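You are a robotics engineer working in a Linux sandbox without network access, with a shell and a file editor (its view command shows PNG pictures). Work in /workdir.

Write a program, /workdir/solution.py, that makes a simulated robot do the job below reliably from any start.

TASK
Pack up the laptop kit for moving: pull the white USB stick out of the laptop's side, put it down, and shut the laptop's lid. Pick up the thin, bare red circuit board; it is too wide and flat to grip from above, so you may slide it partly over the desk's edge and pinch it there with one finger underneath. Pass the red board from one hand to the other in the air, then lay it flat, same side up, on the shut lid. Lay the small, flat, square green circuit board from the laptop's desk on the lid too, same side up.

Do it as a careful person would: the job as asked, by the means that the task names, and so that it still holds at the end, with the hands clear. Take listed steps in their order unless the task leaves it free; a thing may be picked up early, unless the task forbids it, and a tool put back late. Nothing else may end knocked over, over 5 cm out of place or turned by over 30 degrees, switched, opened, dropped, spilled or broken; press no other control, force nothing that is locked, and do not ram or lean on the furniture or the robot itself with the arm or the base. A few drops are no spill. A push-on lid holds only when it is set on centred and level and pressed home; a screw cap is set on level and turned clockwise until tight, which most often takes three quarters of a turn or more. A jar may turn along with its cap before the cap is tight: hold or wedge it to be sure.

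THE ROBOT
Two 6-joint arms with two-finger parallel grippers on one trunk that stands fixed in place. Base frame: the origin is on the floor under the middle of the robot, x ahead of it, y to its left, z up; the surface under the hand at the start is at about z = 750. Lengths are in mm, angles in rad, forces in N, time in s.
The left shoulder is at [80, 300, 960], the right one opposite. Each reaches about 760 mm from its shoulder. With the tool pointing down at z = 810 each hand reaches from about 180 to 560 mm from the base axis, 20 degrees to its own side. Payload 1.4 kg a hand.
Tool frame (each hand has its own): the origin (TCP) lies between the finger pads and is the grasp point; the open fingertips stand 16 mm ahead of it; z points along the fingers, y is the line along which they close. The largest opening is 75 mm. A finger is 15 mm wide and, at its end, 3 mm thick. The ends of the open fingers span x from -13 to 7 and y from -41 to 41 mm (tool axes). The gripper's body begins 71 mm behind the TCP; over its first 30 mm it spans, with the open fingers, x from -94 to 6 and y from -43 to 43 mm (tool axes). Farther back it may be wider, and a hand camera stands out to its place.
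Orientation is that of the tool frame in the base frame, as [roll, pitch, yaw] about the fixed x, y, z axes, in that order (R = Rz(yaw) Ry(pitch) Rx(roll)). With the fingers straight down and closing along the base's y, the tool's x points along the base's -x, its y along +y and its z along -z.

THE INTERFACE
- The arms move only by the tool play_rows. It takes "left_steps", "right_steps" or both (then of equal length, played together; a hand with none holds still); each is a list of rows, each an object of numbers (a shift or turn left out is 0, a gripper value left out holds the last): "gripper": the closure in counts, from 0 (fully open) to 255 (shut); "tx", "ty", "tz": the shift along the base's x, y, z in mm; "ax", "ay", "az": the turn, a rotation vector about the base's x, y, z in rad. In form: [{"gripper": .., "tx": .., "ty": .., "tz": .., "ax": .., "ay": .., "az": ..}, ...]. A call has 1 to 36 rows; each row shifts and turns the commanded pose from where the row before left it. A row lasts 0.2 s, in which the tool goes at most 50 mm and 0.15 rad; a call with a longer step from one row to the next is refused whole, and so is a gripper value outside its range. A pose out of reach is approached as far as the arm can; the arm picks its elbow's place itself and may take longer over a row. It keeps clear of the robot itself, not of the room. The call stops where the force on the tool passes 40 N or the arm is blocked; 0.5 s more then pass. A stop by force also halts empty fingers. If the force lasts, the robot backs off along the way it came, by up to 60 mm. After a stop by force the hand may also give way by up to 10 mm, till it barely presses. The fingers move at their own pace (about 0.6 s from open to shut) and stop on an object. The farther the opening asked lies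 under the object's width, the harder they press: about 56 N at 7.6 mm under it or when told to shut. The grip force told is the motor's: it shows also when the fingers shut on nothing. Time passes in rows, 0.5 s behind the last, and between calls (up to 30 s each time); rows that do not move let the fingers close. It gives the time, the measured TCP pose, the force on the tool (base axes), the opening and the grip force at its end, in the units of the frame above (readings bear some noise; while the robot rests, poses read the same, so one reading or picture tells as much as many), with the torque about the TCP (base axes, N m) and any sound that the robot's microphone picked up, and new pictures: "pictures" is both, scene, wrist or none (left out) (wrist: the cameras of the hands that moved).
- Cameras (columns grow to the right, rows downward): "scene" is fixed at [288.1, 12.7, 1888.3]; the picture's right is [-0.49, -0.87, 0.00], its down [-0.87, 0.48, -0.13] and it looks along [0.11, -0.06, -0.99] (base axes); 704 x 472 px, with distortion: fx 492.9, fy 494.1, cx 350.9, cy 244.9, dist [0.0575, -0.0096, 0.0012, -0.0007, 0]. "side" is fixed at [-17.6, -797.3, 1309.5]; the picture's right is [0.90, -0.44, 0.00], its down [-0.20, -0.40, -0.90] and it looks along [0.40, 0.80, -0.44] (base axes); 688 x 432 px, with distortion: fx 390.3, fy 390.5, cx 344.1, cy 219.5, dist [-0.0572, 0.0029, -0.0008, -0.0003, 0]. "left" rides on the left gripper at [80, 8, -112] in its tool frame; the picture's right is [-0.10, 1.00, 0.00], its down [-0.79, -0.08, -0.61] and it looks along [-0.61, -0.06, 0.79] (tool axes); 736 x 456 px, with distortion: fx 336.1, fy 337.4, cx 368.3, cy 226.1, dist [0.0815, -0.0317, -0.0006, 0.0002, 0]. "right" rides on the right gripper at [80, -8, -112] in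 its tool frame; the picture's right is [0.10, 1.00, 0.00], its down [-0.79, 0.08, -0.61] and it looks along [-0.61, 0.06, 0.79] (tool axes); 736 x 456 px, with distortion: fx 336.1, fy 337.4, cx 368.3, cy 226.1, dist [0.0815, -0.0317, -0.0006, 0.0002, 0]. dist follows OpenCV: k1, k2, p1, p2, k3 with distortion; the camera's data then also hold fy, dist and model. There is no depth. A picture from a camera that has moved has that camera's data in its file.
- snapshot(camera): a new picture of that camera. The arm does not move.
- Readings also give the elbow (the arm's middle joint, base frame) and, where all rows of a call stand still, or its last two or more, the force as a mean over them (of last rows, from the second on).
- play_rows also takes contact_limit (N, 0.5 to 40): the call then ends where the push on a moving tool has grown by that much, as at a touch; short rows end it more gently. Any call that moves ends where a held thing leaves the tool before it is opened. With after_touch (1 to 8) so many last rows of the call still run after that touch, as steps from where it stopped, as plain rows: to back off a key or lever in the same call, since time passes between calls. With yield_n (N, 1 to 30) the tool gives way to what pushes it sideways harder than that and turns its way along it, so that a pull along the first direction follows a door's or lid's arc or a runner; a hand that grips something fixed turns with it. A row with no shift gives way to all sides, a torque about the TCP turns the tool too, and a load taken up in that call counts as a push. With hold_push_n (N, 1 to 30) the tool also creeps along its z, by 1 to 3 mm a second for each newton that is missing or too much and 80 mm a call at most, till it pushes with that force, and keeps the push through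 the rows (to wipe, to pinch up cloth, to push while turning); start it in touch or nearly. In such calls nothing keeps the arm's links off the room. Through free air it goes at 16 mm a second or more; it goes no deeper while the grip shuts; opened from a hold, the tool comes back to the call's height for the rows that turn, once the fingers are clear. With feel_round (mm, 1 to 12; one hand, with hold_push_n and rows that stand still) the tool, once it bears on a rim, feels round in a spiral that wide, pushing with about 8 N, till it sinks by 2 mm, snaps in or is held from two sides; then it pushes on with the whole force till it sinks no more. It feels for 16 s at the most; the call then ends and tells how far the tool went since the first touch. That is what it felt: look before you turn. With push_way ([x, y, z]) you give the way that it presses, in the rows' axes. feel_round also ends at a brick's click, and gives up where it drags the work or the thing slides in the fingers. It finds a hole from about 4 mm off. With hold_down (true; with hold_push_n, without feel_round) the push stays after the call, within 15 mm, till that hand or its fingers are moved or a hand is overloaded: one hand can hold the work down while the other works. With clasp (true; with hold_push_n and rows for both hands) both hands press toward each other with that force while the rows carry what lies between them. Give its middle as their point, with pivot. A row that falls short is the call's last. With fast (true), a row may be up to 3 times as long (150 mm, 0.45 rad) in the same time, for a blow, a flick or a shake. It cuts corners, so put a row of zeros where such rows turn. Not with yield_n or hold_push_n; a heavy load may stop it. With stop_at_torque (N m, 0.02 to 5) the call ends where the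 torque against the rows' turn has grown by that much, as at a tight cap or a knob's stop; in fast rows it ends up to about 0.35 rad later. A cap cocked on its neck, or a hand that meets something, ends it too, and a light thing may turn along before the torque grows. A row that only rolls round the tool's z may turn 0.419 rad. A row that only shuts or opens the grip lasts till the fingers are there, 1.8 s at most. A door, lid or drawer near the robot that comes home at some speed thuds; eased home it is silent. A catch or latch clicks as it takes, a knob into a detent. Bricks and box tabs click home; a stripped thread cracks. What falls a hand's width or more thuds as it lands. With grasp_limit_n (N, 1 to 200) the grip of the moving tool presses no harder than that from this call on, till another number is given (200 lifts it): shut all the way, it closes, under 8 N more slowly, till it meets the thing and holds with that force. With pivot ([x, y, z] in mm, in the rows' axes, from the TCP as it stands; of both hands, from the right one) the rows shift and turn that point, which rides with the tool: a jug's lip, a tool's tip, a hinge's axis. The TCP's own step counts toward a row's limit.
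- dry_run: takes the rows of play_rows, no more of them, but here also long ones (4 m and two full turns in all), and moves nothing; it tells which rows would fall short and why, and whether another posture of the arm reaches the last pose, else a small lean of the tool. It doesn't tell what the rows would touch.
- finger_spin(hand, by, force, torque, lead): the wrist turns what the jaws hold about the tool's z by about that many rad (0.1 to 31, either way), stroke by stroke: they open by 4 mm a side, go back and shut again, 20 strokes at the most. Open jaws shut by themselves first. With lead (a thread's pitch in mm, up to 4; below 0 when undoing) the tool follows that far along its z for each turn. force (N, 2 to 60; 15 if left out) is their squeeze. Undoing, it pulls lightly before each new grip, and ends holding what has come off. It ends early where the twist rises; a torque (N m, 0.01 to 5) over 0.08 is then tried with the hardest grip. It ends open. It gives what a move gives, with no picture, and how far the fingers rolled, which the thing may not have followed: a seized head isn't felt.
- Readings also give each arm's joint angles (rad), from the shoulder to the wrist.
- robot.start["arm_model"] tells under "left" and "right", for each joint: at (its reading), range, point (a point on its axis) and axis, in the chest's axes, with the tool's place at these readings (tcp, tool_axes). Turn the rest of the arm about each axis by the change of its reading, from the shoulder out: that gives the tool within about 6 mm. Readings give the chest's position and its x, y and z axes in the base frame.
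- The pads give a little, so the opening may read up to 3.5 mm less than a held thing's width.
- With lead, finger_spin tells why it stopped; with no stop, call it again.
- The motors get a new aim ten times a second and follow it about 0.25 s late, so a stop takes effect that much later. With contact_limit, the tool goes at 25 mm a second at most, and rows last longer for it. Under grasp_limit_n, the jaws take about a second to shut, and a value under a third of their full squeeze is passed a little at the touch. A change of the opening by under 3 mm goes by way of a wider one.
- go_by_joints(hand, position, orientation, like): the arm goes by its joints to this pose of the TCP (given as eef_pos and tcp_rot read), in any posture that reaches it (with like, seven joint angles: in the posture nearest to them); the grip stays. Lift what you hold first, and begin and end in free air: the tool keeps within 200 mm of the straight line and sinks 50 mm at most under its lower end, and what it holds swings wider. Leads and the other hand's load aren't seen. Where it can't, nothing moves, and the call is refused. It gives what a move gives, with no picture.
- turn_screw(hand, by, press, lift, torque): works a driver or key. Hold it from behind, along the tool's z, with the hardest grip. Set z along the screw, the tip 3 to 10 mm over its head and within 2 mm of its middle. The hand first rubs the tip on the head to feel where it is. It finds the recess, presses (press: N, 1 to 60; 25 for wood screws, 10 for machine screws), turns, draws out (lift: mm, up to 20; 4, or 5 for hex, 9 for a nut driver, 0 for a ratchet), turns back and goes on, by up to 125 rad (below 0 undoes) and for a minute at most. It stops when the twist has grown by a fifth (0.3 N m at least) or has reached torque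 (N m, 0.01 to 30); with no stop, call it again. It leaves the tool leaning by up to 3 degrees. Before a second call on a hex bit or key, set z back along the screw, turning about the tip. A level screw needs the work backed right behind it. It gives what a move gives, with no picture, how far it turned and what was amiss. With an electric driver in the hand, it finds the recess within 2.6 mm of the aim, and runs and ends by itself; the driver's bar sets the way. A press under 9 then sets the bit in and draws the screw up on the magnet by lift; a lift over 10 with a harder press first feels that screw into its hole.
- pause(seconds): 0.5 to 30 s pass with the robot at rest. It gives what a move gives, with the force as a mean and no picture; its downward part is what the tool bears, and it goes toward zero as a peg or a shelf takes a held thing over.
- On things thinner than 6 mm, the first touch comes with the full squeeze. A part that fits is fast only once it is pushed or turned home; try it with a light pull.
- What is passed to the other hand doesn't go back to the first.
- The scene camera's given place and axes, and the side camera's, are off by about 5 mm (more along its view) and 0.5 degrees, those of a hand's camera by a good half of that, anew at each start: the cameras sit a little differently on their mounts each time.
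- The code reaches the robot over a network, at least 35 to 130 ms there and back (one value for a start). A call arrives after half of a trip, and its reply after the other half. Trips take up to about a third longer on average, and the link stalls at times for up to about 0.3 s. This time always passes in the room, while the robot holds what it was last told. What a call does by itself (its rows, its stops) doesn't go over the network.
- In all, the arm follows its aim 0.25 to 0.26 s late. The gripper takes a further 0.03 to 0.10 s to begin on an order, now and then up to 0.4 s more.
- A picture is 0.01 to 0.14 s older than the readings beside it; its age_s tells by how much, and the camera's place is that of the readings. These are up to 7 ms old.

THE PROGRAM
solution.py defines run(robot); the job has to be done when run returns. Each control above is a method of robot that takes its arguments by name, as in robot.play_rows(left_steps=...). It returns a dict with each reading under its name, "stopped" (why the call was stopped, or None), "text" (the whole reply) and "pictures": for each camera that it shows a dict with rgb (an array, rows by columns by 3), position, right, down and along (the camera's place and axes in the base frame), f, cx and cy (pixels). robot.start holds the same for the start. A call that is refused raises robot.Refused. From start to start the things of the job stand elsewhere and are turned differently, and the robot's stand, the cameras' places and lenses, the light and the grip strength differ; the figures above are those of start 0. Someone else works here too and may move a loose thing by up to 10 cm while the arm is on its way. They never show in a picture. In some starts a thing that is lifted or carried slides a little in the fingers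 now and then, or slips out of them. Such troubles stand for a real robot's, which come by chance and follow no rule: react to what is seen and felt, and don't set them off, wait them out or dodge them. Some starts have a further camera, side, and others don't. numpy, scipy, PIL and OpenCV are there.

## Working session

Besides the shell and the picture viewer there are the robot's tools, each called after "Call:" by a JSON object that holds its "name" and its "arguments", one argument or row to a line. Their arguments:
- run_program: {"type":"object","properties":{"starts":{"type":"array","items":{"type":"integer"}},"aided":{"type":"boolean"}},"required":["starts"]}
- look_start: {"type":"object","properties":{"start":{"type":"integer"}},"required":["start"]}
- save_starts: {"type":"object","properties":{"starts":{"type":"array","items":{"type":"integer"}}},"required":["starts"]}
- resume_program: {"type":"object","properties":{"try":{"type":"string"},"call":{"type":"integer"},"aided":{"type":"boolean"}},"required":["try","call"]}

Start 0 reads:
clock: 0.0
left_eef_pos: [396.9, 302.3, 885.1]
left_tcp_rot: [3.138, 0.0, 3.14]
left_force: [0.4, -0.2, 0.7]
left_wrist_torque: [-0.01, 0.01, 0.01]
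left_finger_gap: 75.2
left_gripper_force: 0.0
left_joint angles: [-0.003, 0.466, 0.0, 1.628, 1.047, 1.574, -0.005]
left_elbow: [199.7, 302.5, 1197.9]
right_eef_pos: [397.1, -301.9, 884.5]
right_tcp_rot: [-3.14, 0.0, 3.142]
right_force: [0.2, -0.6, -0.3]
right_wrist_torque: [0.02, -0.02, 0.02]
right_finger_gap: 75.1
right_gripper_force: 0.0
right_joint angles: [-0.005, 0.466, 0.0, 1.63, 1.045, 1.573, -0.005]
right_elbow: [197.3, -301.5, 1196.1]
chest position: [-0.0, -0.2, 960.1]
chest axes: [[1.0, 0.0, 0.0], [0.0, 1.0, 0.0], [0.0, 0.0, 1.0]]
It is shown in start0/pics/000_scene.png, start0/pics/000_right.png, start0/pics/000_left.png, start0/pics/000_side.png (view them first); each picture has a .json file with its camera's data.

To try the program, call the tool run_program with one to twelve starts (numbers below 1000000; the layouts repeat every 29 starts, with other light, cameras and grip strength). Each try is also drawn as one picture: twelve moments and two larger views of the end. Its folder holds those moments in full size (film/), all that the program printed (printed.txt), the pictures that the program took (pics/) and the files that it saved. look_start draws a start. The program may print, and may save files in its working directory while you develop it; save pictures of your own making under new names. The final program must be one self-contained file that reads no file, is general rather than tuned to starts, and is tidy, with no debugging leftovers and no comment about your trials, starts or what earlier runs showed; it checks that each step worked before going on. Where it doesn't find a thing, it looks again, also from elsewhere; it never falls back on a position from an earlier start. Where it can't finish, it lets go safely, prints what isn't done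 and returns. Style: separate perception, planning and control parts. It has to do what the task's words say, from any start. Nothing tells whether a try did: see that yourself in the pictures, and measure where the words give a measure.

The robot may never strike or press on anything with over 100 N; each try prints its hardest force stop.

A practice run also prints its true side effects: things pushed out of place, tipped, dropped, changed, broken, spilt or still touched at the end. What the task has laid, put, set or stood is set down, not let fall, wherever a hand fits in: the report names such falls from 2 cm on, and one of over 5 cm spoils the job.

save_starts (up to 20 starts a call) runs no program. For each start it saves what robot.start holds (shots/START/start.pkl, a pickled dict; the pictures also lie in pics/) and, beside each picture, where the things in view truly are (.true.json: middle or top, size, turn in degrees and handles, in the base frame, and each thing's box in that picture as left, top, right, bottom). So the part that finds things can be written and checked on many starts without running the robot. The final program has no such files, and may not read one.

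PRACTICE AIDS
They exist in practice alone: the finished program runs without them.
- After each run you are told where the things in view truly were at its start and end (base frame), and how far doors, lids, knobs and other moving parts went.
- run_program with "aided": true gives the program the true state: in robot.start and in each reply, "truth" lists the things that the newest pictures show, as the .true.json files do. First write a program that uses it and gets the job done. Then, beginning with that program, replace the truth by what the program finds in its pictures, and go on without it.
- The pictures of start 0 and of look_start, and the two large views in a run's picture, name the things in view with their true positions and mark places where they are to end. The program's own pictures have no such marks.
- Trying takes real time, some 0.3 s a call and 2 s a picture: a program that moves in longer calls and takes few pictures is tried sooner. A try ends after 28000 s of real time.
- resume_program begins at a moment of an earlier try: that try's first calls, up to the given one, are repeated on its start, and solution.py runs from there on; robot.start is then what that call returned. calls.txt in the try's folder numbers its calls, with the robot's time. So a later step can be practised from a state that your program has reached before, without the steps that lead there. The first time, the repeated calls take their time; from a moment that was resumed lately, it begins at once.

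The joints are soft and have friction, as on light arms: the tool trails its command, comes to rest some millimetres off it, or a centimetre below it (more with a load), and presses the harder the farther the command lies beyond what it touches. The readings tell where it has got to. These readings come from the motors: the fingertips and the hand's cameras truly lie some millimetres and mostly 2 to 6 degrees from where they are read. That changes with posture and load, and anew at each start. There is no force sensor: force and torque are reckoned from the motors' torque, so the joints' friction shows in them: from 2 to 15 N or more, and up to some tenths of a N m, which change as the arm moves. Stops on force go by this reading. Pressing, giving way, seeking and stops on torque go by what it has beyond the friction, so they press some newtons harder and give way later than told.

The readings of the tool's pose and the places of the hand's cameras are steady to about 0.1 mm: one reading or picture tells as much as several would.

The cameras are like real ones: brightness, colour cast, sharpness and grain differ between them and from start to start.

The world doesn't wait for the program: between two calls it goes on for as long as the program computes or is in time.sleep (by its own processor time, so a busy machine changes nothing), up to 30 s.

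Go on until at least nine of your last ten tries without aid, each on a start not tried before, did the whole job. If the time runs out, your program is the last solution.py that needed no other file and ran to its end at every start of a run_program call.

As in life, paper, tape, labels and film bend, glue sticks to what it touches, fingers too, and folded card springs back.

```bash
cd /workdir; ls -laR . | head -60; nproc; free -g; python3 -c "import cv2, numpy, scipy; print(cv2.__version__, numpy.__version__, scipy.__version__)"; pip list 2>/dev/null | head -80
```

```text
.:
total 16
drwxr-xr-x  4 agent agent 4096 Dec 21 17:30 .
drwxr-xr-x 22 root  root  4096 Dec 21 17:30 ..
drwxr-xr-x  2 agent agent 4096 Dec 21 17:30 pics
drwxr-xr-x  3 agent agent 4096 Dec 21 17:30 start0

./pics:
total 8
drwxr-xr-x 2 agent agent 4096 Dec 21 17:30 .
drwxr-xr-x 4 agent agent 4096 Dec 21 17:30 ..

./start0:
total 12
drwxr-xr-x 3 agent agent 4096 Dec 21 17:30 .
drwxr-xr-x 4 agent agent 4096 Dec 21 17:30 ..
drwxr-xr-x 2 agent agent 4096 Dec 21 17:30 pics

./start0/pics:
total 1704
drwxr-xr-x 2 agent agent   4096 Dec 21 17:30 .
drwxr-xr-x 3 agent agent   4096 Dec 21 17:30 ..
-rw-r--r-- 1 agent agent    274 Jan  1  1970 000_left.json
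-rw-r--r-- 1 agent agent 398709 Jan  1  1970 000_left.png
-rw-r--r-- 1 agent agent    273 Jan  1  1970 000_right.json
-rw-r--r-- 1 agent agent 410973 Jan  1  1970 000_right.png
-rw-r--r-- 1 agent agent    274 Jan  1  1970 000_scene.json
-rw-r--r-- 1 agent agent 504166 Jan  1  1970 000_scene.png
-rw-r--r-- 1 agent agent    277 Jan  1  1970 000_side.json
-rw-r--r-- 1 agent agent 394709 Jan  1  1970 000_side.png
2
               total        used        free      shared  buff/cache   available
Mem:               3           0           3           0           0           3
Swap:              0           0           0
4.12.0 2.3.5 1.16.1
```

View /workdir/start0/pics/000_scene.png

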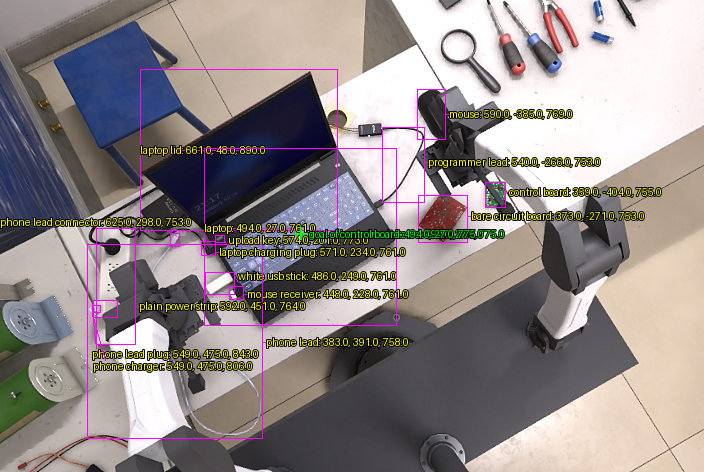

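View /workdir/start0/pics/000_side.png

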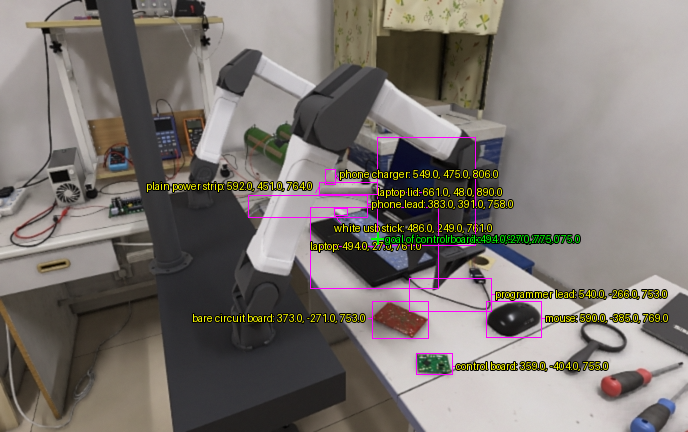

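View /workdir/start0/pics/000_left.png

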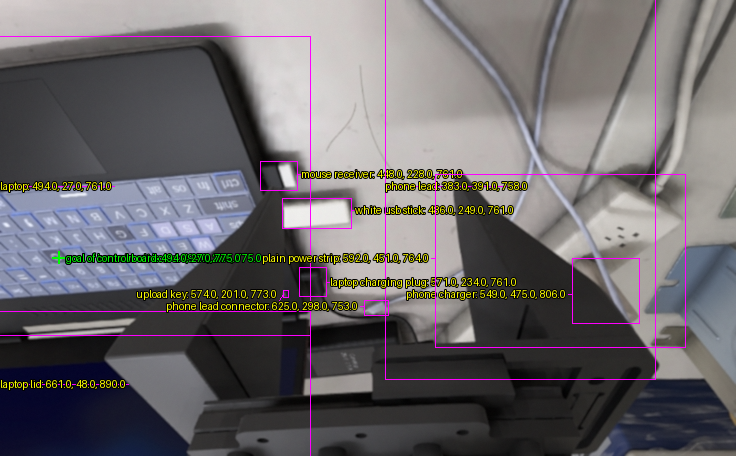

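View /workdir/start0/pics/000_right.png

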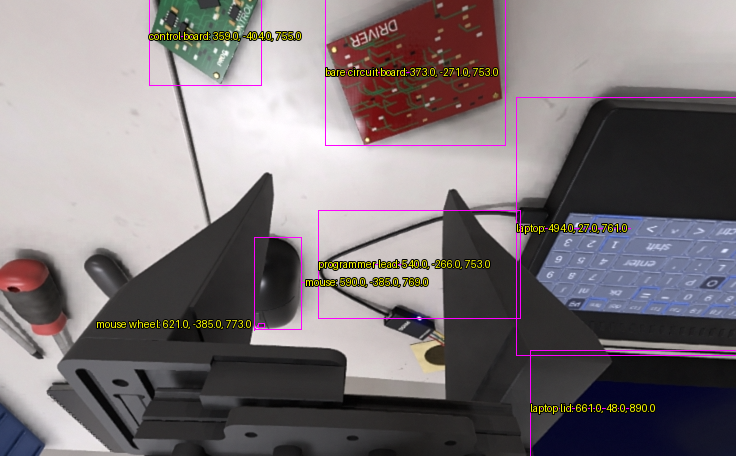

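Call:
{"name": "save_starts", "arguments": {
  "starts": [0,1,2,3,4,5,6,7,8,9,10,11,12,13,14,15,16,17,18,19]
}}

```text
shots/0: start.pkl, pics/000_scene.true.json, pics/000_right.true.json, pics/000_left.true.json, pics/000_side.true.json
shots/1: start.pkl, pics/000_scene.true.json, pics/000_right.true.json, pics/000_left.true.json, pics/000_side.true.json
shots/2: start.pkl, pics/000_scene.true.json, pics/000_right.true.json, pics/000_left.true.json, pics/000_side.true.json
shots/3: start.pkl, pics/000_scene.true.json, pics/000_right.true.json, pics/000_left.true.json, pics/000_side.true.json
shots/4: start.pkl, pics/000_scene.true.json, pics/000_right.true.json, pics/000_left.true.json, pics/000_side.true.json
shots/5: start.pkl, pics/000_scene.true.json, pics/000_right.true.json, pics/000_left.true.json, pics/000_side.true.json
shots/6: start.pkl, pics/000_scene.true.json, pics/000_right.true.json, pics/000_left.true.json, pics/000_side.true.json
shots/7: start.pkl, pics/000_scene.true.json, pics/000_right.true.json, pics/000_left.true.json, pics/000_side.true.json
shots/8: start.pkl, pics/000_scene.true.json, pics/000_right.true.json, pics/000_left.true.json, pics/000_side.true.json
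shots/9: start.pkl, pics/000_scene.true.json, pics/000_right.true.json, pics/000_left.true.json, pics/000_side.true.json
shots/10: start.pkl, pics/000_scene.true.json, pics/000_right.true.json, pics/000_left.true.json, pics/000_side.true.json
shots/11: start.pkl, pics/000_scene.true.json, pics/000_right.true.json, pics/000_left.true.json, pics/000_side.true.json
shots/12: start.pkl, pics/000_scene.true.json, pics/000_right.true.json, pics/000_left.true.json, pics/000_side.true.json
shots/13: start.pkl, pics/000_scene.true.json, pics/000_right.true.json, pics/000_left.true.json, pics/000_side.true.json
shots/14: start.pkl, pics/000_scene.true.json, pics/000_right.true.json, pics/000_left.true.json, pics/000_side.true.json
shots/15: start.pkl, pics/000_scene.true.json, pics/000_right.true.json, pics/000_left.true.json, pics/000_side.true.json
shots/16: start.pkl, pics/000_scene.true.json, pics/000_right.true.json, pics/000_left.true.json, pics/000_side.true.json
shots/17: start.pkl, pics/000_scene.true.json, pics/000_right.true.json, pics/000_left.true.json, pics/000_side.true.json
shots/18: start.pkl, pics/000_scene.true.json, pics/000_right.true.json, pics/000_left.true.json, pics/000_side.true.json
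shots/19: start.pkl, pics/000_scene.true.json, pics/000_right.true.json, pics/000_left.true.json, pics/000_side.true.json
```

```bash
cd /workdir; cat start0/pics/*.json; ls -R shots | head -40
```

```text
{"position": [316.1, 309.9, 996.6], "right": [0.097, 0.9953, 0.0032], "down": [0.7867, -0.0786, 0.6123], "along": [0.6097, -0.0569, -0.7906], "f": 336.1, "cx": 368.3, "cy": 226.1, "fy": 337.4, "dist": [0.0815, -0.0317, -0.0006, 0.0002, 0], "model": "radial", "age_s": 0.045}{"position": [317.0, -309.3, 995.4], "right": [-0.1002, 0.995, -0.0031], "down": [0.7864, 0.081, 0.6124], "along": [0.6096, 0.059, -0.7906], "f": 336.1, "cx": 368.3, "cy": 226.1, "fy": 337.4, "dist": [0.0815, -0.0317, -0.0006, 0.0002, 0], "model": "radial", "age_s": 0.045}{"position": [288.1, 12.7, 1888.3], "right": [-0.4874, -0.8732, 0.0], "down": [-0.8658, 0.4833, -0.1294], "along": [0.113, -0.0631, -0.9916], "f": 492.9, "cx": 350.9, "cy": 244.9, "fy": 494.1, "dist": [0.0575, -0.0096, 0.0012, -0.0007, 0], "model": "radial", "age_s": 0.084}{"position": [-17.6, -797.3, 1309.5], "right": [0.8968, -0.4425, 0.0], "down": [-0.1952, -0.3957, -0.8974], "along": [0.3971, 0.8047, -0.4412], "f": 390.3, "cx": 344.1, "cy": 219.5, "fy": 390.5, "dist": [-0.0572, 0.0029, -0.0008, -0.0003, 0], "model": "radial", "age_s": 0.113}shots:
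0
1
10
11
12
13
14
15
16
17
18
19
2
3
4
5
6
7
8
9

shots/0:
pics
start.pkl

shots/0/pics:
000_left.json
000_left.png
000_left.true.json
000_right.json
000_right.png
000_right.true.json
000_scene.json
000_scene.png
000_scene.true.json
000_side.json
000_side.png
000_side.true.json
```

Call:
{"name": "save_starts", "arguments": {
  "starts": [20,21,22,23,24,25,26,27,28,29,30,31,32,33,34,35,36,37,38,39]
}}

```text
shots/20: start.pkl, pics/000_scene.true.json, pics/000_right.true.json, pics/000_left.true.json, pics/000_side.true.json
shots/21: start.pkl, pics/000_scene.true.json, pics/000_right.true.json, pics/000_left.true.json, pics/000_side.true.json
shots/22: start.pkl, pics/000_scene.true.json, pics/000_right.true.json, pics/000_left.true.json, pics/000_side.true.json
shots/23: start.pkl, pics/000_scene.true.json, pics/000_right.true.json, pics/000_left.true.json, pics/000_side.true.json
shots/24: start.pkl, pics/000_scene.true.json, pics/000_right.true.json, pics/000_left.true.json, pics/000_side.true.json
shots/25: start.pkl, pics/000_scene.true.json, pics/000_right.true.json, pics/000_left.true.json, pics/000_side.true.json
shots/26: start.pkl, pics/000_scene.true.json, pics/000_right.true.json, pics/000_left.true.json, pics/000_side.true.json
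shots/27: start.pkl, pics/000_scene.true.json, pics/000_right.true.json, pics/000_left.true.json, pics/000_side.true.json
shots/28: start.pkl, pics/000_scene.true.json, pics/000_right.true.json, pics/000_left.true.json, pics/000_side.true.json
shots/29: start.pkl, pics/000_scene.true.json, pics/000_right.true.json, pics/000_left.true.json, pics/000_side.true.json
shots/30: start.pkl, pics/000_scene.true.json, pics/000_right.true.json, pics/000_left.true.json, pics/000_side.true.json
shots/31: start.pkl, pics/000_scene.true.json, pics/000_right.true.json, pics/000_left.true.json, pics/000_side.true.json
shots/32: start.pkl, pics/000_scene.true.json, pics/000_right.true.json, pics/000_left.true.json, pics/000_side.true.json
shots/33: start.pkl, pics/000_scene.true.json, pics/000_right.true.json, pics/000_left.true.json, pics/000_side.true.json
shots/34: start.pkl, pics/000_scene.true.json, pics/000_right.true.json, pics/000_left.true.json, pics/000_side.true.json
shots/35: start.pkl, pics/000_scene.true.json, pics/000_right.true.json, pics/000_left.true.json, pics/000_side.true.json
shots/36: start.pkl, pics/000_scene.true.json, pics/000_right.true.json, pics/000_left.true.json, pics/000_side.true.json
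shots/37: start.pkl, pics/000_scene.true.json, pics/000_right.true.json, pics/000_left.true.json, pics/000_side.true.json
shots/38: start.pkl, pics/000_scene.true.json, pics/000_right.true.json, pics/000_left.true.json, pics/000_side.true.json
shots/39: start.pkl, pics/000_scene.true.json, pics/000_right.true.json, pics/000_left.true.json, pics/000_side.true.json
```

```bash
cd /workdir; cat shots/0/pics/000_scene.true.json; echo; python3 -c "
import pickle,numpy as np
d=pickle.load(open('shots/0/start.pkl','rb'))
for k,v in d.items():
    if k=='pictures':
        for c,p in v.items(): print(c,{a:(b.shape if hasattr(b,'shape') and b.ndim>1 else b) for a,b in p.items()})
    else: print(k,repr(v))
"
```

```text
{"time_s": 0.0, "things": [{"name": "white usb stick", "centre": [486.0, 249.0, 761.0], "size": [24.0, 9.0, 62.0], "yaw": 3.0, "tilt": 90, "foot_top_z": [756.0, 765.0], "box": [205, 272, 234, 294]}, {"name": "laptop lid", "centre": [661.0, 48.0, 890.0], "handles": [[700.0, 50.0, 1002.0]], "moves": "turns", "axis": [-0.06, 1.0, 0.0], "pivot": [617.0, 45.0, 775.0], "now": 109.0, "shut_open": [0.0, 109.0], "box": [140, 69, 337, 230]}, {"name": "bare circuit board", "centre": [373.0, -271.0, 753.0], "size": [100.0, 70.0, 6.0], "yaw": -64.0, "tilt": 0, "foot_top_z": [750.0, 756.0], "box": [418, 195, 467, 242]}, {"name": "laptop", "centre": [494.0, 27.0, 761.0], "size": [256.0, 22.0, 382.0], "yaw": 3.0, "tilt": 90, "foot_top_z": [750.0, 772.0], "box": [204, 148, 396, 325]}, {"name": "control board", "centre": [359.0, -404.0, 755.0], "size": [60.0, 44.0, 10.0], "yaw": 150.0, "tilt": 0, "foot_top_z": [750.0, 760.0], "box": [485, 182, 505, 207]}, {"name": "mouse receiver", "centre": [448.0, 228.0, 761.0], "size": [22.0, 8.0, 24.0], "yaw": 3.0, "tilt": 90, "foot_top_z": [757.0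, 765.0], "box": [229, 286, 243, 299]}, {"name": "phone lead", "centre": [383.0, 391.0, 758.0], "corners": [[550.0, 475.0, 862.0], [187.0, 403.0, 715.0], [189.0, 311.0, 715.0], [619.0, 307.0, 753.0]], "top_z": 878.0, "box": [87, 244, 262, 438]}, {"name": "programmer lead", "centre": [540.0, -266.0, 753.0], "corners": [[471.0, -166.0, 761.0], [473.0, -187.0, 757.0], [569.0, -330.0, 752.0], [624.0, -251.0, 756.0]], "top_z": 761.0, "box": [382, 127, 424, 202]}, {"name": "laptop charging plug", "centre": [571.0, 234.0, 761.0], "size": [34.0, 11.0, 22.0], "yaw": 3.0, "tilt": 90, "foot_top_z": [755.0, 766.0], "box": [201, 241, 215, 255]}, {"name": "upload key", "centre": [574.0, 201.0, 773.0], "handles": [[574.0, 201.0, 774.0]], "moves": "slides", "axis": [0.0, 0.0, -1.0], "now": -0.0, "shut_open": [0.0, 1.0], "box": [215, 235, 224, 242]}, {"name": "phone lead plug", "centre": [549.0, 475.0, 843.0], "size": [14.0, 7.0, 18.0], "yaw": -28.0, "tilt": 0, "foot_top_z": [834.0, 852.0], "box": [92, 305, 100, 312]}, {"name": "mouse", "centre": [590.0, -385.0, 769.0], "size": [120.0, 70.0, 39.0], "yaw": 0.0, "tilt": 0, "foot_top_z": [750.0, 789.0], "box": [417, 89, 445, 139]}, {"name": "phone charger", "centre": [549.0, 475.0, 806.0], "size": [34.0, 24.0, 55.0], "yaw": -28.0, "tilt": 0, "foot_top_z": [778.0, 833.0], "box": [93, 300, 117, 317]}, {"name": "phone lead connector", "centre": [625.0, 298.0, 753.0], "size": [22.0, 11.0, 6.0], "yaw": -59.0, "tilt": 0, "foot_top_z": [750.0, 756.0], "box": [170, 233, 179, 246]}, {"name": "mouse wheel", "centre": [621.0, -385.0, 773.0], "moves": "turns", "axis": [0.0, 1.0, 0.0], "pivot": [621.0, -385.0, 773.0], "now": 0.0, "shut_open": [0.0, 360.0]}, {"name": "plain power strip", "centre": [592.0, 451.0, 764.0], "size": [255.0, 62.0, 28.0], "yaw":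 -28.0, "tilt": 0, "foot_top_z": [750.0, 778.0], "box": [96, 228, 135, 344]}]}
stopped None
text 'clock: 0.0\nleft_eef_pos: [396.9, 302.3, 885.1]\nleft_tcp_rot: [3.138, 0.0, 3.14]\nleft_force: [0.4, -0.2, 0.7]\nleft_wrist_torque: [-0.01, 0.01, 0.01]\nleft_finger_gap: 75.2\nleft_gripper_force: 0.0\nleft_joint angles: [-0.003, 0.466, 0.0, 1.628, 1.047, 1.574, -0.005]\nleft_elbow: [199.7, 302.5, 1197.9]\nright_eef_pos: [397.1, -301.9, 884.5]\nright_tcp_rot: [-3.14, 0.0, 3.142]\nright_force: [0.2, -0.6, -0.3]\nright_wrist_torque: [0.02, -0.02, 0.02]\nright_finger_gap: 75.1\nright_gripper_force: 0.0\nright_joint angles: [-0.005, 0.466, 0.0, 1.63, 1.045, 1.573, -0.005]\nright_elbow: [197.3, -301.5, 1196.1]\nchest position: [-0.0, -0.2, 960.1]\nchest axes: [[1.0, 0.0, 0.0], [0.0, 1.0, 0.0], [0.0, 0.0, 1.0]]'
clock 0.0
left_eef_pos [396.9, 302.3, 885.1]
left_tcp_rot [3.138, 0.0, 3.14]
left_force [0.4, -0.2, 0.7]
left_wrist_torque [-0.01, 0.01, 0.01]
left_finger_gap 75.2
left_gripper_force 0.0
left_joint angles [-0.003, 0.466, 0.0, 1.628, 1.047, 1.574, -0.005]
left_elbow [199.7, 302.5, 1197.9]
right_eef_pos [397.1, -301.9, 884.5]
right_tcp_rot [-3.14, 0.0, 3.142]
right_force [0.2, -0.6, -0.3]
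right_wrist_torque [0.02, -0.02, 0.02]
right_finger_gap 75.1
right_gripper_force 0.0
right_joint angles [-0.005, 0.466, 0.0, 1.63, 1.045, 1.573, -0.005]
right_elbow [197.3, -301.5, 1196.1]
chest position [-0.0, -0.2, 960.1]
chest axes [[1.0, 0.0, 0.0], [0.0, 1.0, 0.0], [0.0, 0.0, 1.0]]
scene {'position': array([ 288.1,   12.7, 1888.3]), 'right': array([-0.4874, -0.8732,  0.    ]), 'down': array([-0.8658,  0.4833, -0.1294]), 'along': array([ 0.113 , -0.0631, -0.9916]), 'f': 492.9, 'cx': 350.9, 'cy': 244.9, 'fy': 494.1, 'dist': array([ 0.0575, -0.0096,  0.0012, -0.0007,  0.    ]), 'model': 'radial', 'age_s': 0.084, 'rgb': (472, 704, 3)}
right {'position': array([ 317. , -309.3,  995.4]), 'right': array([-0.1002,  0.995 , -0.0031]), 'down': array([0.7864, 0.081 , 0.6124]), 'along': array([ 0.6096,  0.059 , -0.7906]), 'f': 336.1, 'cx': 368.3, 'cy': 226.1, 'fy': 337.4, 'dist': array([ 0.0815, -0.0317, -0.0006,  0.0002,  0.    ]), 'model': 'radial', 'age_s': 0.045, 'rgb': (456, 736, 3)}
left {'position': array([316.1, 309.9, 996.6]), 'right': array([0.097 , 0.9953, 0.0032]), 'down': array([ 0.7867, -0.0786,  0.6123]), 'along': array([ 0.6097, -0.0569, -0.7906]), 'f': 336.1, 'cx': 368.3, 'cy': 226.1, 'fy': 337.4, 'dist': array([ 0.0815, -0.0317, -0.0006,  0.0002,  0.    ]), 'model': 'radial', 'age_s': 0.045, 'rgb': (456, 736, 3)}
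side {'position': array([ -17.6, -797.3, 1309.5]), 'right': array([ 0.8968, -0.4425,  0.    ]), 'down': array([-0.1952, -0.3957, -0.8974]), 'along': array([ 0.3971,  0.8047, -0.4412]), 'f': 390.3, 'cx': 344.1, 'cy': 219.5, 'fy': 390.5, 'dist': array([-0.0572,  0.0029, -0.0008, -0.0003,  0.    ]), 'model': 'radial', 'age_s': 0.113, 'rgb': (432, 688, 3)}
arm_model {'left': {'at': [-0.00367, 0.46583, 0.0, 1.62857, 1.04685, 1.57481, -0.00559], 'range': [[-2.58309, 3.01942], [-1.53589, 2.05949], [0.0, 0.0], [0.03491, 3.05433], [-1.53589, 1.53589], [0.03491, 3.10669], [-2.05949, 2.05949]], 'point': [[60.0, 300.0, -40.9], [80.0, 300.0, 0.0], [80.0, 300.0, 0.0], [198.6, 300.5, 235.9], [440.8, 301.4, 165.3], [480.3, 301.6, 91.3], [440.8, 301.6, 56.0]], 'axis': [[0.0, 0.0, -1.0], [-0.0037, 1.0, 0.0], [0.0, 0.0, 0.0], [-0.0037, 1.0, 0.0], [-0.0037, 1.0, 0.0], [1.0, 0.0037, 0.0002], [-0.0002, -0.004, 1.0]], 'slides': [False, False, False, False, False, False, False], 'tcp': [396.8, 302.2, -75.0], 'tool_axes': [[-1.0, 0.0018, -0.0002], [0.0018, 1.0, 0.004], [0.0002, 0.004, -1.0]]}, 'right': {'at': [-0.00436, 0.46688, 0.0, 1.62979, 1.04475, 1.57272, -0.00489], 'range': [[-2.58309, 3.01942], [-1.53589, 2.05949], [0.0, 0.0], [0.03491, 3.05433], [-1.53589, 1.53589], [0.03491, 3.10669], [-2.05949, 2.05949]], 'point': [[60.0, -300.0, -40.9], [80.0, -300.1, 0.0], [80.0, -300.1, 0.0], [198.8, -300.6, 235.8], [440.8, -301.6, 164.7], [480.3, -301.8, 90.7], [440.8, -301.7, 55.4]], 'axis': [[0.0, 0.0, 1.0], [0.0044, 1.0, 0.0], [0.0, 0.0, 0.0], [0.0044, 1.0, 0.0], [0.0044, 1.0, 0.0], [-1.0, 0.0044, -0.0002], [0.0002, -0.0019, -1.0]], 'slides': [False, False, False, False, False, False, False], 'tcp': [396.9, -302.0, -75.7], 'tool_axes': [[-1.0, -0.0005, -0.0002], [-0.0005, 1.0, -0.0019], [0.0002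, -0.0019, -1.0]]}}
```

```bash
cd /workdir; cat > tab.py <<'E'
import json,glob,pickle,numpy as np
names=set()
for s in range(40):
    T={}
    for c in ['scene','left','right','side']:
        try: d=json.load(open(f'shots/{s}/pics/000_{c}.true.json'))
        except: continue
        for t in d['things']: T[t['name']]=t
    names|=set(T)
    st=pickle.load(open(f'shots/{s}/start.pkl','rb'))
    def f(n):
        t=T.get(n)
        if not t: return n[:5]+' -'
        return f"{n[:5]} {[int(x) for x in t['centre']]} y{t.get('yaw')}"
    l=T['laptop lid']
    print(s,f('laptop'),f('white usb stick'),'lid',l['now'],f('bare circuit board'),f('control board'),f('mouse'))
print(names)
for s in range(40):
    st=pickle.load(open(f'shots/{s}/start.pkl','rb'))
    p=st['pictures']
    print(s,st['left_eef_pos'],st['right_eef_pos'],p['scene']['position'],p['scene']['rgb'].shape,p['scene']['f'],p['left']['rgb'].shape,p['left']['f'],p['side']['position'] if 'side' in p else None)
E
python3 tab.py
```

```text
0 lapto [494, 27, 761] y3.0 white [486, 249, 761] y3.0 lid 109.0 bare  [373, -271, 753] y-64.0 contr [359, -404, 755] y150.0 mouse [590, -385, 769] y0.0
1 lapto [494, 27, 761] y3.0 white [486, 249, 761] y3.0 lid 109.0 bare  [373, -243, 753] y151.0 contr [353, -357, 755] y-137.0 mouse [590, -385, 769] y0.0
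2 lapto [494, -23, 761] y3.0 white [486, 199, 761] y3.0 lid 109.0 bare  [326, -349, 753] y12.0 contr [445, -436, 755] y-12.0 mouse [590, -435, 769] y0.0
3 lapto [494, 77, 761] y3.0 white [486, 299, 761] y3.0 lid 109.0 bare  [354, -196, 753] y-69.0 contr [310, -330, 755] y87.0 mouse [590, -335, 769] y0.0
4 lapto [494, 77, 761] y3.0 white [486, 299, 761] y3.0 lid 109.0 bare  [373, -197, 753] y153.0 contr [346, -313, 755] y-38.0 mouse [590, -335, 769] y0.0
5 lapto [494, 27, 761] y3.0 white [486, 249, 761] y3.0 lid 109.0 bare  [345, -293, 753] y-153.0 contr [469, -358, 755] y176.0 mouse [590, -385, 769] y0.0
6 lapto [444, 27, 761] y3.0 white [436, 249, 761] y3.0 lid 109.0 bare  [269, -273, 753] y-94.0 contr [368, -400, 755] y-171.0 mouse [540, -385, 769] y0.0
7 lapto [494, -23, 761] y3.0 white [486, 199, 761] y3.0 lid 109.0 bare  [368, -294, 753] y-31.0 contr [390, -404, 755] y167.0 mouse [590, -435, 769] y0.0
8 lapto [494, 77, 761] y3.0 white [486, 299, 761] y3.0 lid 109.0 bare  [416, -218, 753] y178.0 contr [326, -320, 755] y-50.0 mouse [590, -335, 769] y0.0
9 lapto [494, 77, 761] y3.0 white [486, 299, 761] y3.0 lid 109.0 bare  [360, -203, 753] y17.0 contr [349, -310, 755] y-54.0 mouse [590, -335, 769] y0.0
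10 lapto [444, -23, 761] y3.0 white [436, 199, 761] y3.0 lid 109.0 bare  [347, -344, 753] y-5.0 contr [364, -447, 755] y-87.0 mouse [540, -435, 769] y0.0
11 lapto [494, -23, 761] y3.0 white [486, 199, 761] y3.0 lid 109.0 bare  [309, -332, 753] y113.0 contr [409, -365, 755] y-81.0 mouse [590, -435, 769] y0.0
12 lapto [494, 27, 761] y3.0 white [486, 249, 761] y3.0 lid 109.0 bare  [316, -290, 753] y168.0 contr [335, -402, 755] y76.0 mouse [590, -385, 769] y0.0
13 lapto [494, -23, 761] y3.0 white [486, 199, 761] y3.0 lid 109.0 bare  [372, -294, 753] y153.0 contr [442, -444, 755] y-132.0 mouse [590, -435, 769] y0.0
14 lapto [494, 27, 761] y3.0 white [486, 249, 761] y3.0 lid 109.0 bare  [331, -272, 753] y-135.0 contr [298, -403, 755] y-113.0 mouse [590, -385, 769] y0.0
15 lapto [444, 27, 761] y3.0 white [436, 249, 761] y3.0 lid 109.0 bare  [292, -363, 753] y169.0 contr [408, -404, 755] y84.0 mouse [540, -385, 769] y0.0
16 lapto [444, 27, 761] y3.0 white [436, 249, 761] y3.0 lid 109.0 bare  [329, -285, 753] y63.0 contr [281, -408, 755] y-15.0 mouse [540, -385, 769] y0.0
17 lapto [444, 27, 761] y3.0 white [436, 249, 761] y3.0 lid 109.0 bare  [257, -273, 753] y17.0 contr [383, -256, 755] y-110.0 mouse [540, -385, 769] y0.0
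18 lapto [444, -23, 761] y3.0 white [436, 199, 761] y3.0 lid 109.0 bare  [357, -414, 753] y43.0 contr [247, -391, 755] y-25.0 mouse [540, -435, 769] y0.0
19 lapto [494, -23, 761] y3.0 white [486, 199, 761] y3.0 lid 109.0 bare  [420, -332, 753] y-96.0 contr [292, -410, 755] y-43.0 mouse [590, -435, 769] y0.0
20 lapto [494, 27, 761] y3.0 white [486, 249, 761] y3.0 lid 109.0 bare  [343, -247, 753] y63.0 contr [347, -382, 755] y-134.0 mouse [590, -385, 769] y0.0
21 lapto [444, 77, 761] y3.0 white [436, 299, 761] y3.0 lid 109.0 bare  [251, -227, 753] y-89.0 contr [346, -309, 755] y-14.0 mouse [540, -335, 769] y0.0
22 lapto [494, 27, 761] y3.0 white [486, 249, 761] y3.0 lid 109.0 bare  [303, -272, 753] y-5.0 contr [290, -377, 755] y-16.0 mouse [590, -385, 769] y0.0
23 lapto [444, 27, 761] y3.0 white [436, 249, 761] y3.0 lid 109.0 bare  [348, -338, 753] y90.0 contr [255, -290, 755] y92.0 mouse [540, -385, 769] y0.0
24 lapto [444, 27, 761] y3.0 white [436, 249, 761] y3.0 lid 109.0 bare  [274, -256, 753] y11.0 contr [315, -397, 755] y18.0 mouse [540, -385, 769] y0.0
25 lapto [444, 27, 761] y3.0 white [436, 249, 761] y3.0 lid 109.0 bare  [338, -291, 753] y-178.0 contr [418, -392, 755] y174.0 mouse [540, -385, 769] y0.0
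26 lapto [494, 77, 761] y3.0 white [486, 299, 761] y3.0 lid 109.0 bare  [359, -194, 753] y-137.0 contr [447, -336, 755] y-4.0 mouse [590, -335, 769] y0.0
27 lapto [494, -23, 761] y3.0 white [486, 199, 761] y3.0 lid 109.0 bare  [375, -383, 753] y96.0 contr [289, -450, 755] y71.0 mouse [590, -435, 769] y0.0
28 lapto [494, -23, 761] y3.0 white [486, 199, 761] y3.0 lid 109.0 bare  [320, -332, 753] y-70.0 contr [413, -443, 755] y33.0 mouse [590, -435, 769] y0.0
29 lapto [494, 27, 761] y3.0 white [486, 249, 761] y3.0 lid 109.0 bare  [373, -271, 753] y-64.0 contr [359, -404, 755] y150.0 mouse [590, -385, 769] y0.0
30 lapto [494, 27, 761] y3.0 white [486, 249, 761] y3.0 lid 109.0 bare  [373, -243, 753] y151.0 contr [353, -357, 755] y-137.0 mouse [590, -385, 769] y0.0
31 lapto [494, -23, 761] y3.0 white [486, 199, 761] y3.0 lid 109.0 bare  [326, -349, 753] y12.0 contr [445, -436, 755] y-12.0 mouse [590, -435, 769] y0.0
32 lapto [494, 77, 761] y3.0 white [486, 299, 761] y3.0 lid 109.0 bare  [354, -196, 753] y-69.0 contr [310, -330, 755] y87.0 mouse [590, -335, 769] y0.0
33 lapto [494, 77, 761] y3.0 white [486, 299, 761] y3.0 lid 109.0 bare  [373, -197, 753] y153.0 contr [346, -313, 755] y-38.0 mouse [590, -335, 769] y0.0
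34 lapto [494, 27, 761] y3.0 white [486, 249, 761] y3.0 lid 109.0 bare  [345, -293, 753] y-153.0 contr [469, -358, 755] y176.0 mouse [590, -385, 769] y0.0
35 lapto [444, 27, 761] y3.0 white [436, 249, 761] y3.0 lid 109.0 bare  [269, -273, 753] y-94.0 contr [368, -400, 755] y-171.0 mouse [540, -385, 769] y0.0
36 lapto [494, -23, 761] y3.0 white [486, 199, 761] y3.0 lid 109.0 bare  [368, -294, 753] y-31.0 contr [390, -404, 755] y167.0 mouse [590, -435, 769] y0.0
37 lapto [494, 77, 761] y3.0 white [486, 299, 761] y3.0 lid 109.0 bare  [416, -218, 753] y178.0 contr [326, -320, 755] y-50.0 mouse [590, -335, 769] y0.0
38 lapto [494, 77, 761] y3.0 white [486, 299, 761] y3.0 lid 109.0 bare  [360, -203, 753] y17.0 contr [349, -310, 755] y-54.0 mouse [590, -335, 769] y0.0
39 lapto [444, -23, 761] y3.0 white [436, 199, 761] y3.0 lid 109.0 bare  [347, -344, 753] y-5.0 contr [364, -447, 755] y-87.0 mouse [540, -435, 769] y0.0
{'laptop', 'plain power strip', 'mouse', 'white usb stick', 'phone lead plug', 'mouse receiver', 'laptop mains plug', 'programmer lead', 'mouse wheel', 'laptop power key', 'laptop lid', 'laptop charging plug', 'phone lead connector', 'chip programmer', 'control board', 'phone charger', 'laptop charging lead', 'upload key', 'bare circuit board', 'phone lead'}
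0 [396.9, 302.3, 885.1] [397.1, -301.9, 884.5] [ 288.1   12.7 1888.3] (472, 704, 3) 492.9 (456, 736, 3) 336.1 [ -17.6 -797.3 1309.5]
1 [397.4, 300.2, 885.7] [397.7, -297.7, 884.1] [ 419.7  120.6 1864.6] (472, 704, 3) 607.7 (456, 736, 3) 336.1 [ 255.9  801.4 1176.5]
2 [396.9, 303.1, 885.4] [397.9, -303.8, 884.5] [ 439.1 -346.  1862.9] (472, 704, 3) 485.7 (456, 736, 3) 336.1 [ 951.5 -774.7 1203.7]
3 [397.8, 298.2, 885.2] [397.5, -303.0, 884.6] [ 385.2 -371.3 1833.8] (472, 704, 3) 503.2 (456, 736, 3) 336.1 [ 885.8  665.8 1316.3]
4 [396.7, 298.9, 884.5] [396.9, -297.4, 884.1] [ 137.7   54.1 1846. ] (472, 704, 3) 485.3 (456, 736, 3) 336.1 [ -87.3 -732.7 1156.2]
5 [397.7, 302.7, 887.7] [396.0, -301.2, 886.3] [ 441.  -492.  2132.1] (472, 704, 3) 645.5 (456, 736, 3) 336.1 [-395.   849.8 1196.3]
6 [397.1, 302.0, 885.5] [397.0, -302.1, 884.3] [ 107.7  149.8 1823.3] (472, 704, 3) 470.0 (456, 736, 3) 336.1 [  -71.7 -1537.3  1558.3]
7 [393.2, 302.5, 890.9] [398.4, -302.7, 884.6] [ 190.8   33.5 1859.8] (472, 704, 3) 479.7 (456, 736, 3) 336.1 [  25.9 -852.9 1151. ]
8 [398.0, 297.6, 893.3] [400.5, -300.8, 889.9] [ 127.7  -35.5 1856.2] (472, 704, 3) 469.0 (456, 736, 3) 336.1 [ -135.8 -1514.4  1414.8]
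9 [394.4, 299.4, 888.6] [398.4, -297.6, 883.9] [ 551.2   21.6 1871.3] (472, 704, 3) 488.3 (456, 736, 3) 336.1 [ 832.4 -732.3 1260.3]
10 [400.0, 299.0, 885.9] [397.2, -301.7, 884.6] [ 189.8   95.4 1872. ] (472, 704, 3) 485.2 (456, 736, 3) 336.1 [ -297.8 -1120.9  1273.8]
11 [393.3, 301.2, 889.2] [397.5, -299.7, 884.4] [ 267.8 -347.3 1836.2] (472, 704, 3) 472.3 (456, 736, 3) 336.1 [ 758.4 -862.1 1160.2]
12 [398.2, 300.2, 887.4] [395.2, -303.2, 885.8] [ 482.8   44.5 1887.3] (472, 704, 3) 534.9 (456, 736, 3) 336.1 [ -19.8 -825.8 1245.3]
13 [398.9, 303.1, 885.5] [397.8, -299.6, 884.3] [ 492.1  -16.3 2256.3] (472, 704, 3) 645.5 (456, 736, 3) 336.1 [ 351.4  798.  1188.7]
14 [398.0, 301.2, 885.0] [395.0, -301.1, 884.2] [ 393.9 -264.1 1883.3] (472, 704, 3) 481.3 (456, 736, 3) 336.1 [ -159.1 -1174.1  1253.1]
15 [396.1, 297.8, 886.2] [397.1, -297.3, 884.3] [ 450.8 -315.7 2211.4] (472, 704, 3) 632.8 (456, 736, 3) 336.1 [ -86.8 -804.5 1211.1]
16 [397.6, 300.2, 885.0] [396.8, -302.5, 884.3] [  64.8   58.8 1847.9] (472, 704, 3) 505.4 (456, 736, 3) 336.1 [  -84.7 -1581.9  1497.5]
17 [394.8, 297.6, 889.1] [396.7, -302.9, 884.1] [ 271.8  -48.3 1872. ] (472, 704, 3) 462.4 (456, 736, 3) 336.1 [  -36.3 -1520.   1457. ]
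18 [398.1, 297.2, 885.1] [396.9, -301.8, 884.3] [ 255.5  129.1 1878.3] (472, 704, 3) 494.2 (456, 736, 3) 336.1 [ -361.5 -1943.8  1856.8]
19 [394.0, 298.3, 893.2] [396.8, -303.6, 884.5] [ 116.2 -369.8 2196.4] (472, 704, 3) 559.2 (456, 736, 3) 336.1 [ 836.9 -786.4 1316.5]
20 [397.1, 301.4, 885.6] [396.8, -300.8, 884.5] [ 242.6   63.9 1870.1] (472, 704, 3) 400.3 (456, 736, 3) 336.1 [ 359.7  813.1 1176.4]
21 [398.4, 299.5, 885.9] [396.8, -299.7, 884.4] [ 227.   -38.3 1861.3] (472, 704, 3) 467.8 (456, 736, 3) 336.1 [ 202.1  830.9 1189.9]
22 [397.9, 299.9, 885.7] [397.9, -297.5, 884.3] [  59.3  109.8 1829. ] (472, 704, 3) 511.5 (456, 736, 3) 336.1 [ 253.8  825.7 1143.2]
23 [398.3, 300.9, 885.4] [397.5, -302.5, 882.3] [ 246.7  -24.6 1882. ] (472, 704, 3) 439.0 (456, 736, 3) 336.1 [1027.8 -992.9 1361.3]
24 [397.1, 302.9, 885.4] [396.8, -302.4, 884.5] [ 421.2   63.8 1883.6] (472, 704, 3) 460.1 (456, 736, 3) 336.1 [ -45.7 -840.2 1168.3]
25 [395.7, 299.1, 885.4] [397.4, -300.0, 884.8] [ 447.7 -217.4 2219.2] (472, 704, 3) 605.0 (456, 736, 3) 336.1 [ 275.8  802.3 1159.7]
26 [397.4, 300.1, 885.0] [396.9, -300.4, 884.4] [ 212.5 -126.5 1849.4] (472, 704, 3) 482.8 (456, 736, 3) 336.1 [ -33.2 -740.7 1211.9]
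27 [396.8, 298.9, 885.2] [397.0, -300.9, 884.6] [ 338.6 -383.2 1876.4] (472, 704, 3) 474.2 (456, 736, 3) 336.1 [ 955.9  570.2 1258.9]
28 [397.6, 296.7, 884.8] [396.8, -302.6, 884.4] [ 401.8 -386.3 1857.9] (472, 704, 3) 489.7 (456, 736, 3) 336.1 [ -52.9 -807.6 1297.4]
29 [396.7, 300.7, 884.6] [397.0, -301.2, 884.2] [ 323.1 -242.7 2234. ] (472, 704, 3) 624.8 (456, 736, 3) 336.1 [ -98.6 -779.8 1213.3]
30 [397.9, 302.8, 886.3] [398.0, -300.8, 884.8] [ 276.6  -29.3 1873.3] (472, 704, 3) 462.0 (456, 736, 3) 336.1 [  64.7 -789.6 1328.5]
31 [397.0, 300.0, 885.4] [397.7, -303.7, 884.5] [-301.2 -612.3 1878.2] (472, 704, 3) 613.5 (456, 736, 3) 336.1 [ -25.  -791.1 1338.3]
32 [397.7, 301.0, 884.6] [397.8, -302.6, 884.3] [ 377.9 -456.  2177. ] (472, 704, 3) 645.5 (456, 736, 3) 336.1 [ 831.7 -759.4 1247.3]
33 [396.9, 297.8, 884.9] [397.0, -301.3, 884.5] [ 541.4 -122.9 1868.4] (472, 704, 3) 557.3 (456, 736, 3) 336.1 [ 894.1  690.  1222.9]
34 [397.9, 299.6, 888.2] [395.8, -297.7, 886.1] [ 520.   112.5 1847.5] (472, 704, 3) 489.8 (456, 736, 3) 336.1 [-404.3  839.5 1184.3]
35 [396.5, 297.8, 885.0] [397.1, -302.3, 884.6] [ 138.3  111.2 1838.4] (472, 704, 3) 455.5 (456, 736, 3) 336.1 [ -170.3 -1084.3  1445.7]
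36 [392.6, 301.7, 890.6] [398.1, -300.5, 884.9] [ 248.3   24.  1873.1] (472, 704, 3) 495.6 (456, 736, 3) 336.1 [ -87.6 -738.  1300.8]
37 [398.3, 297.7, 891.3] [399.9, -300.8, 888.2] [ 148.4   -6.3 1862.5] (472, 704, 3) 467.4 (456, 736, 3) 336.1 [ -53.9 -757.8 1219.3]
38 [394.8, 301.1, 888.4] [399.0, -298.9, 884.7] [ 503.7  183.  1857.6] (472, 704, 3) 537.2 (456, 736, 3) 336.1 [ 348.8  862.4 1136.6]
39 [399.6, 303.2, 885.1] [397.4, -302.5, 884.4] [ 293.9 -135.4 1906.3] (472, 704, 3) 408.6 (456, 736, 3) 336.1 [ 155.4 -907.5 1329.4]
```

```bash
cd /workdir; mkdir -p v; cat > mont.py <<'E'
import cv2,sys,numpy as np
def mont(files,out,cols=3,scale=1.0,labels=None):
    ims=[cv2.imread(f) if isinstance(f,str) else f for f in files]
    h=max(i.shape[0] for i in ims); w=max(i.shape[1] for i in ims)
    rows=(len(ims)+cols-1)//cols
    M=np.zeros((rows*h,cols*w,3),np.uint8)
    for k,i in enumerate(ims):
        i=i.copy()
        lab=labels[k] if labels else (files[k][-28:] if isinstance(files[k],str) else str(k))
        cv2.putText(i,lab,(5,18),0,0.6,(0,255,255),2)
        M[k//cols*h:k//cols*h+i.shape[0],k%cols*w:k%cols*w+i.shape[1]]=i
    if scale!=1: M=cv2.resize(M,None,fx=scale,fy=scale,interpolation=cv2.INTER_AREA)
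    cv2.imwrite(out,M)
if __name__=='__main__':
    mont(sys.argv[4:],sys.argv[1],int(sys.argv[2]),float(sys.argv[3]))
E
python3 mont.py v/a.png 3 0.9 shots/{0,1,2,3,5,6,10,17,31}/pics/000_scene.png
python3 mont.py v/b.png 3 0.9 shots/{0,1,2,3,5,6,10,17,26}/pics/000_side.png
```

```text
(no output)
```

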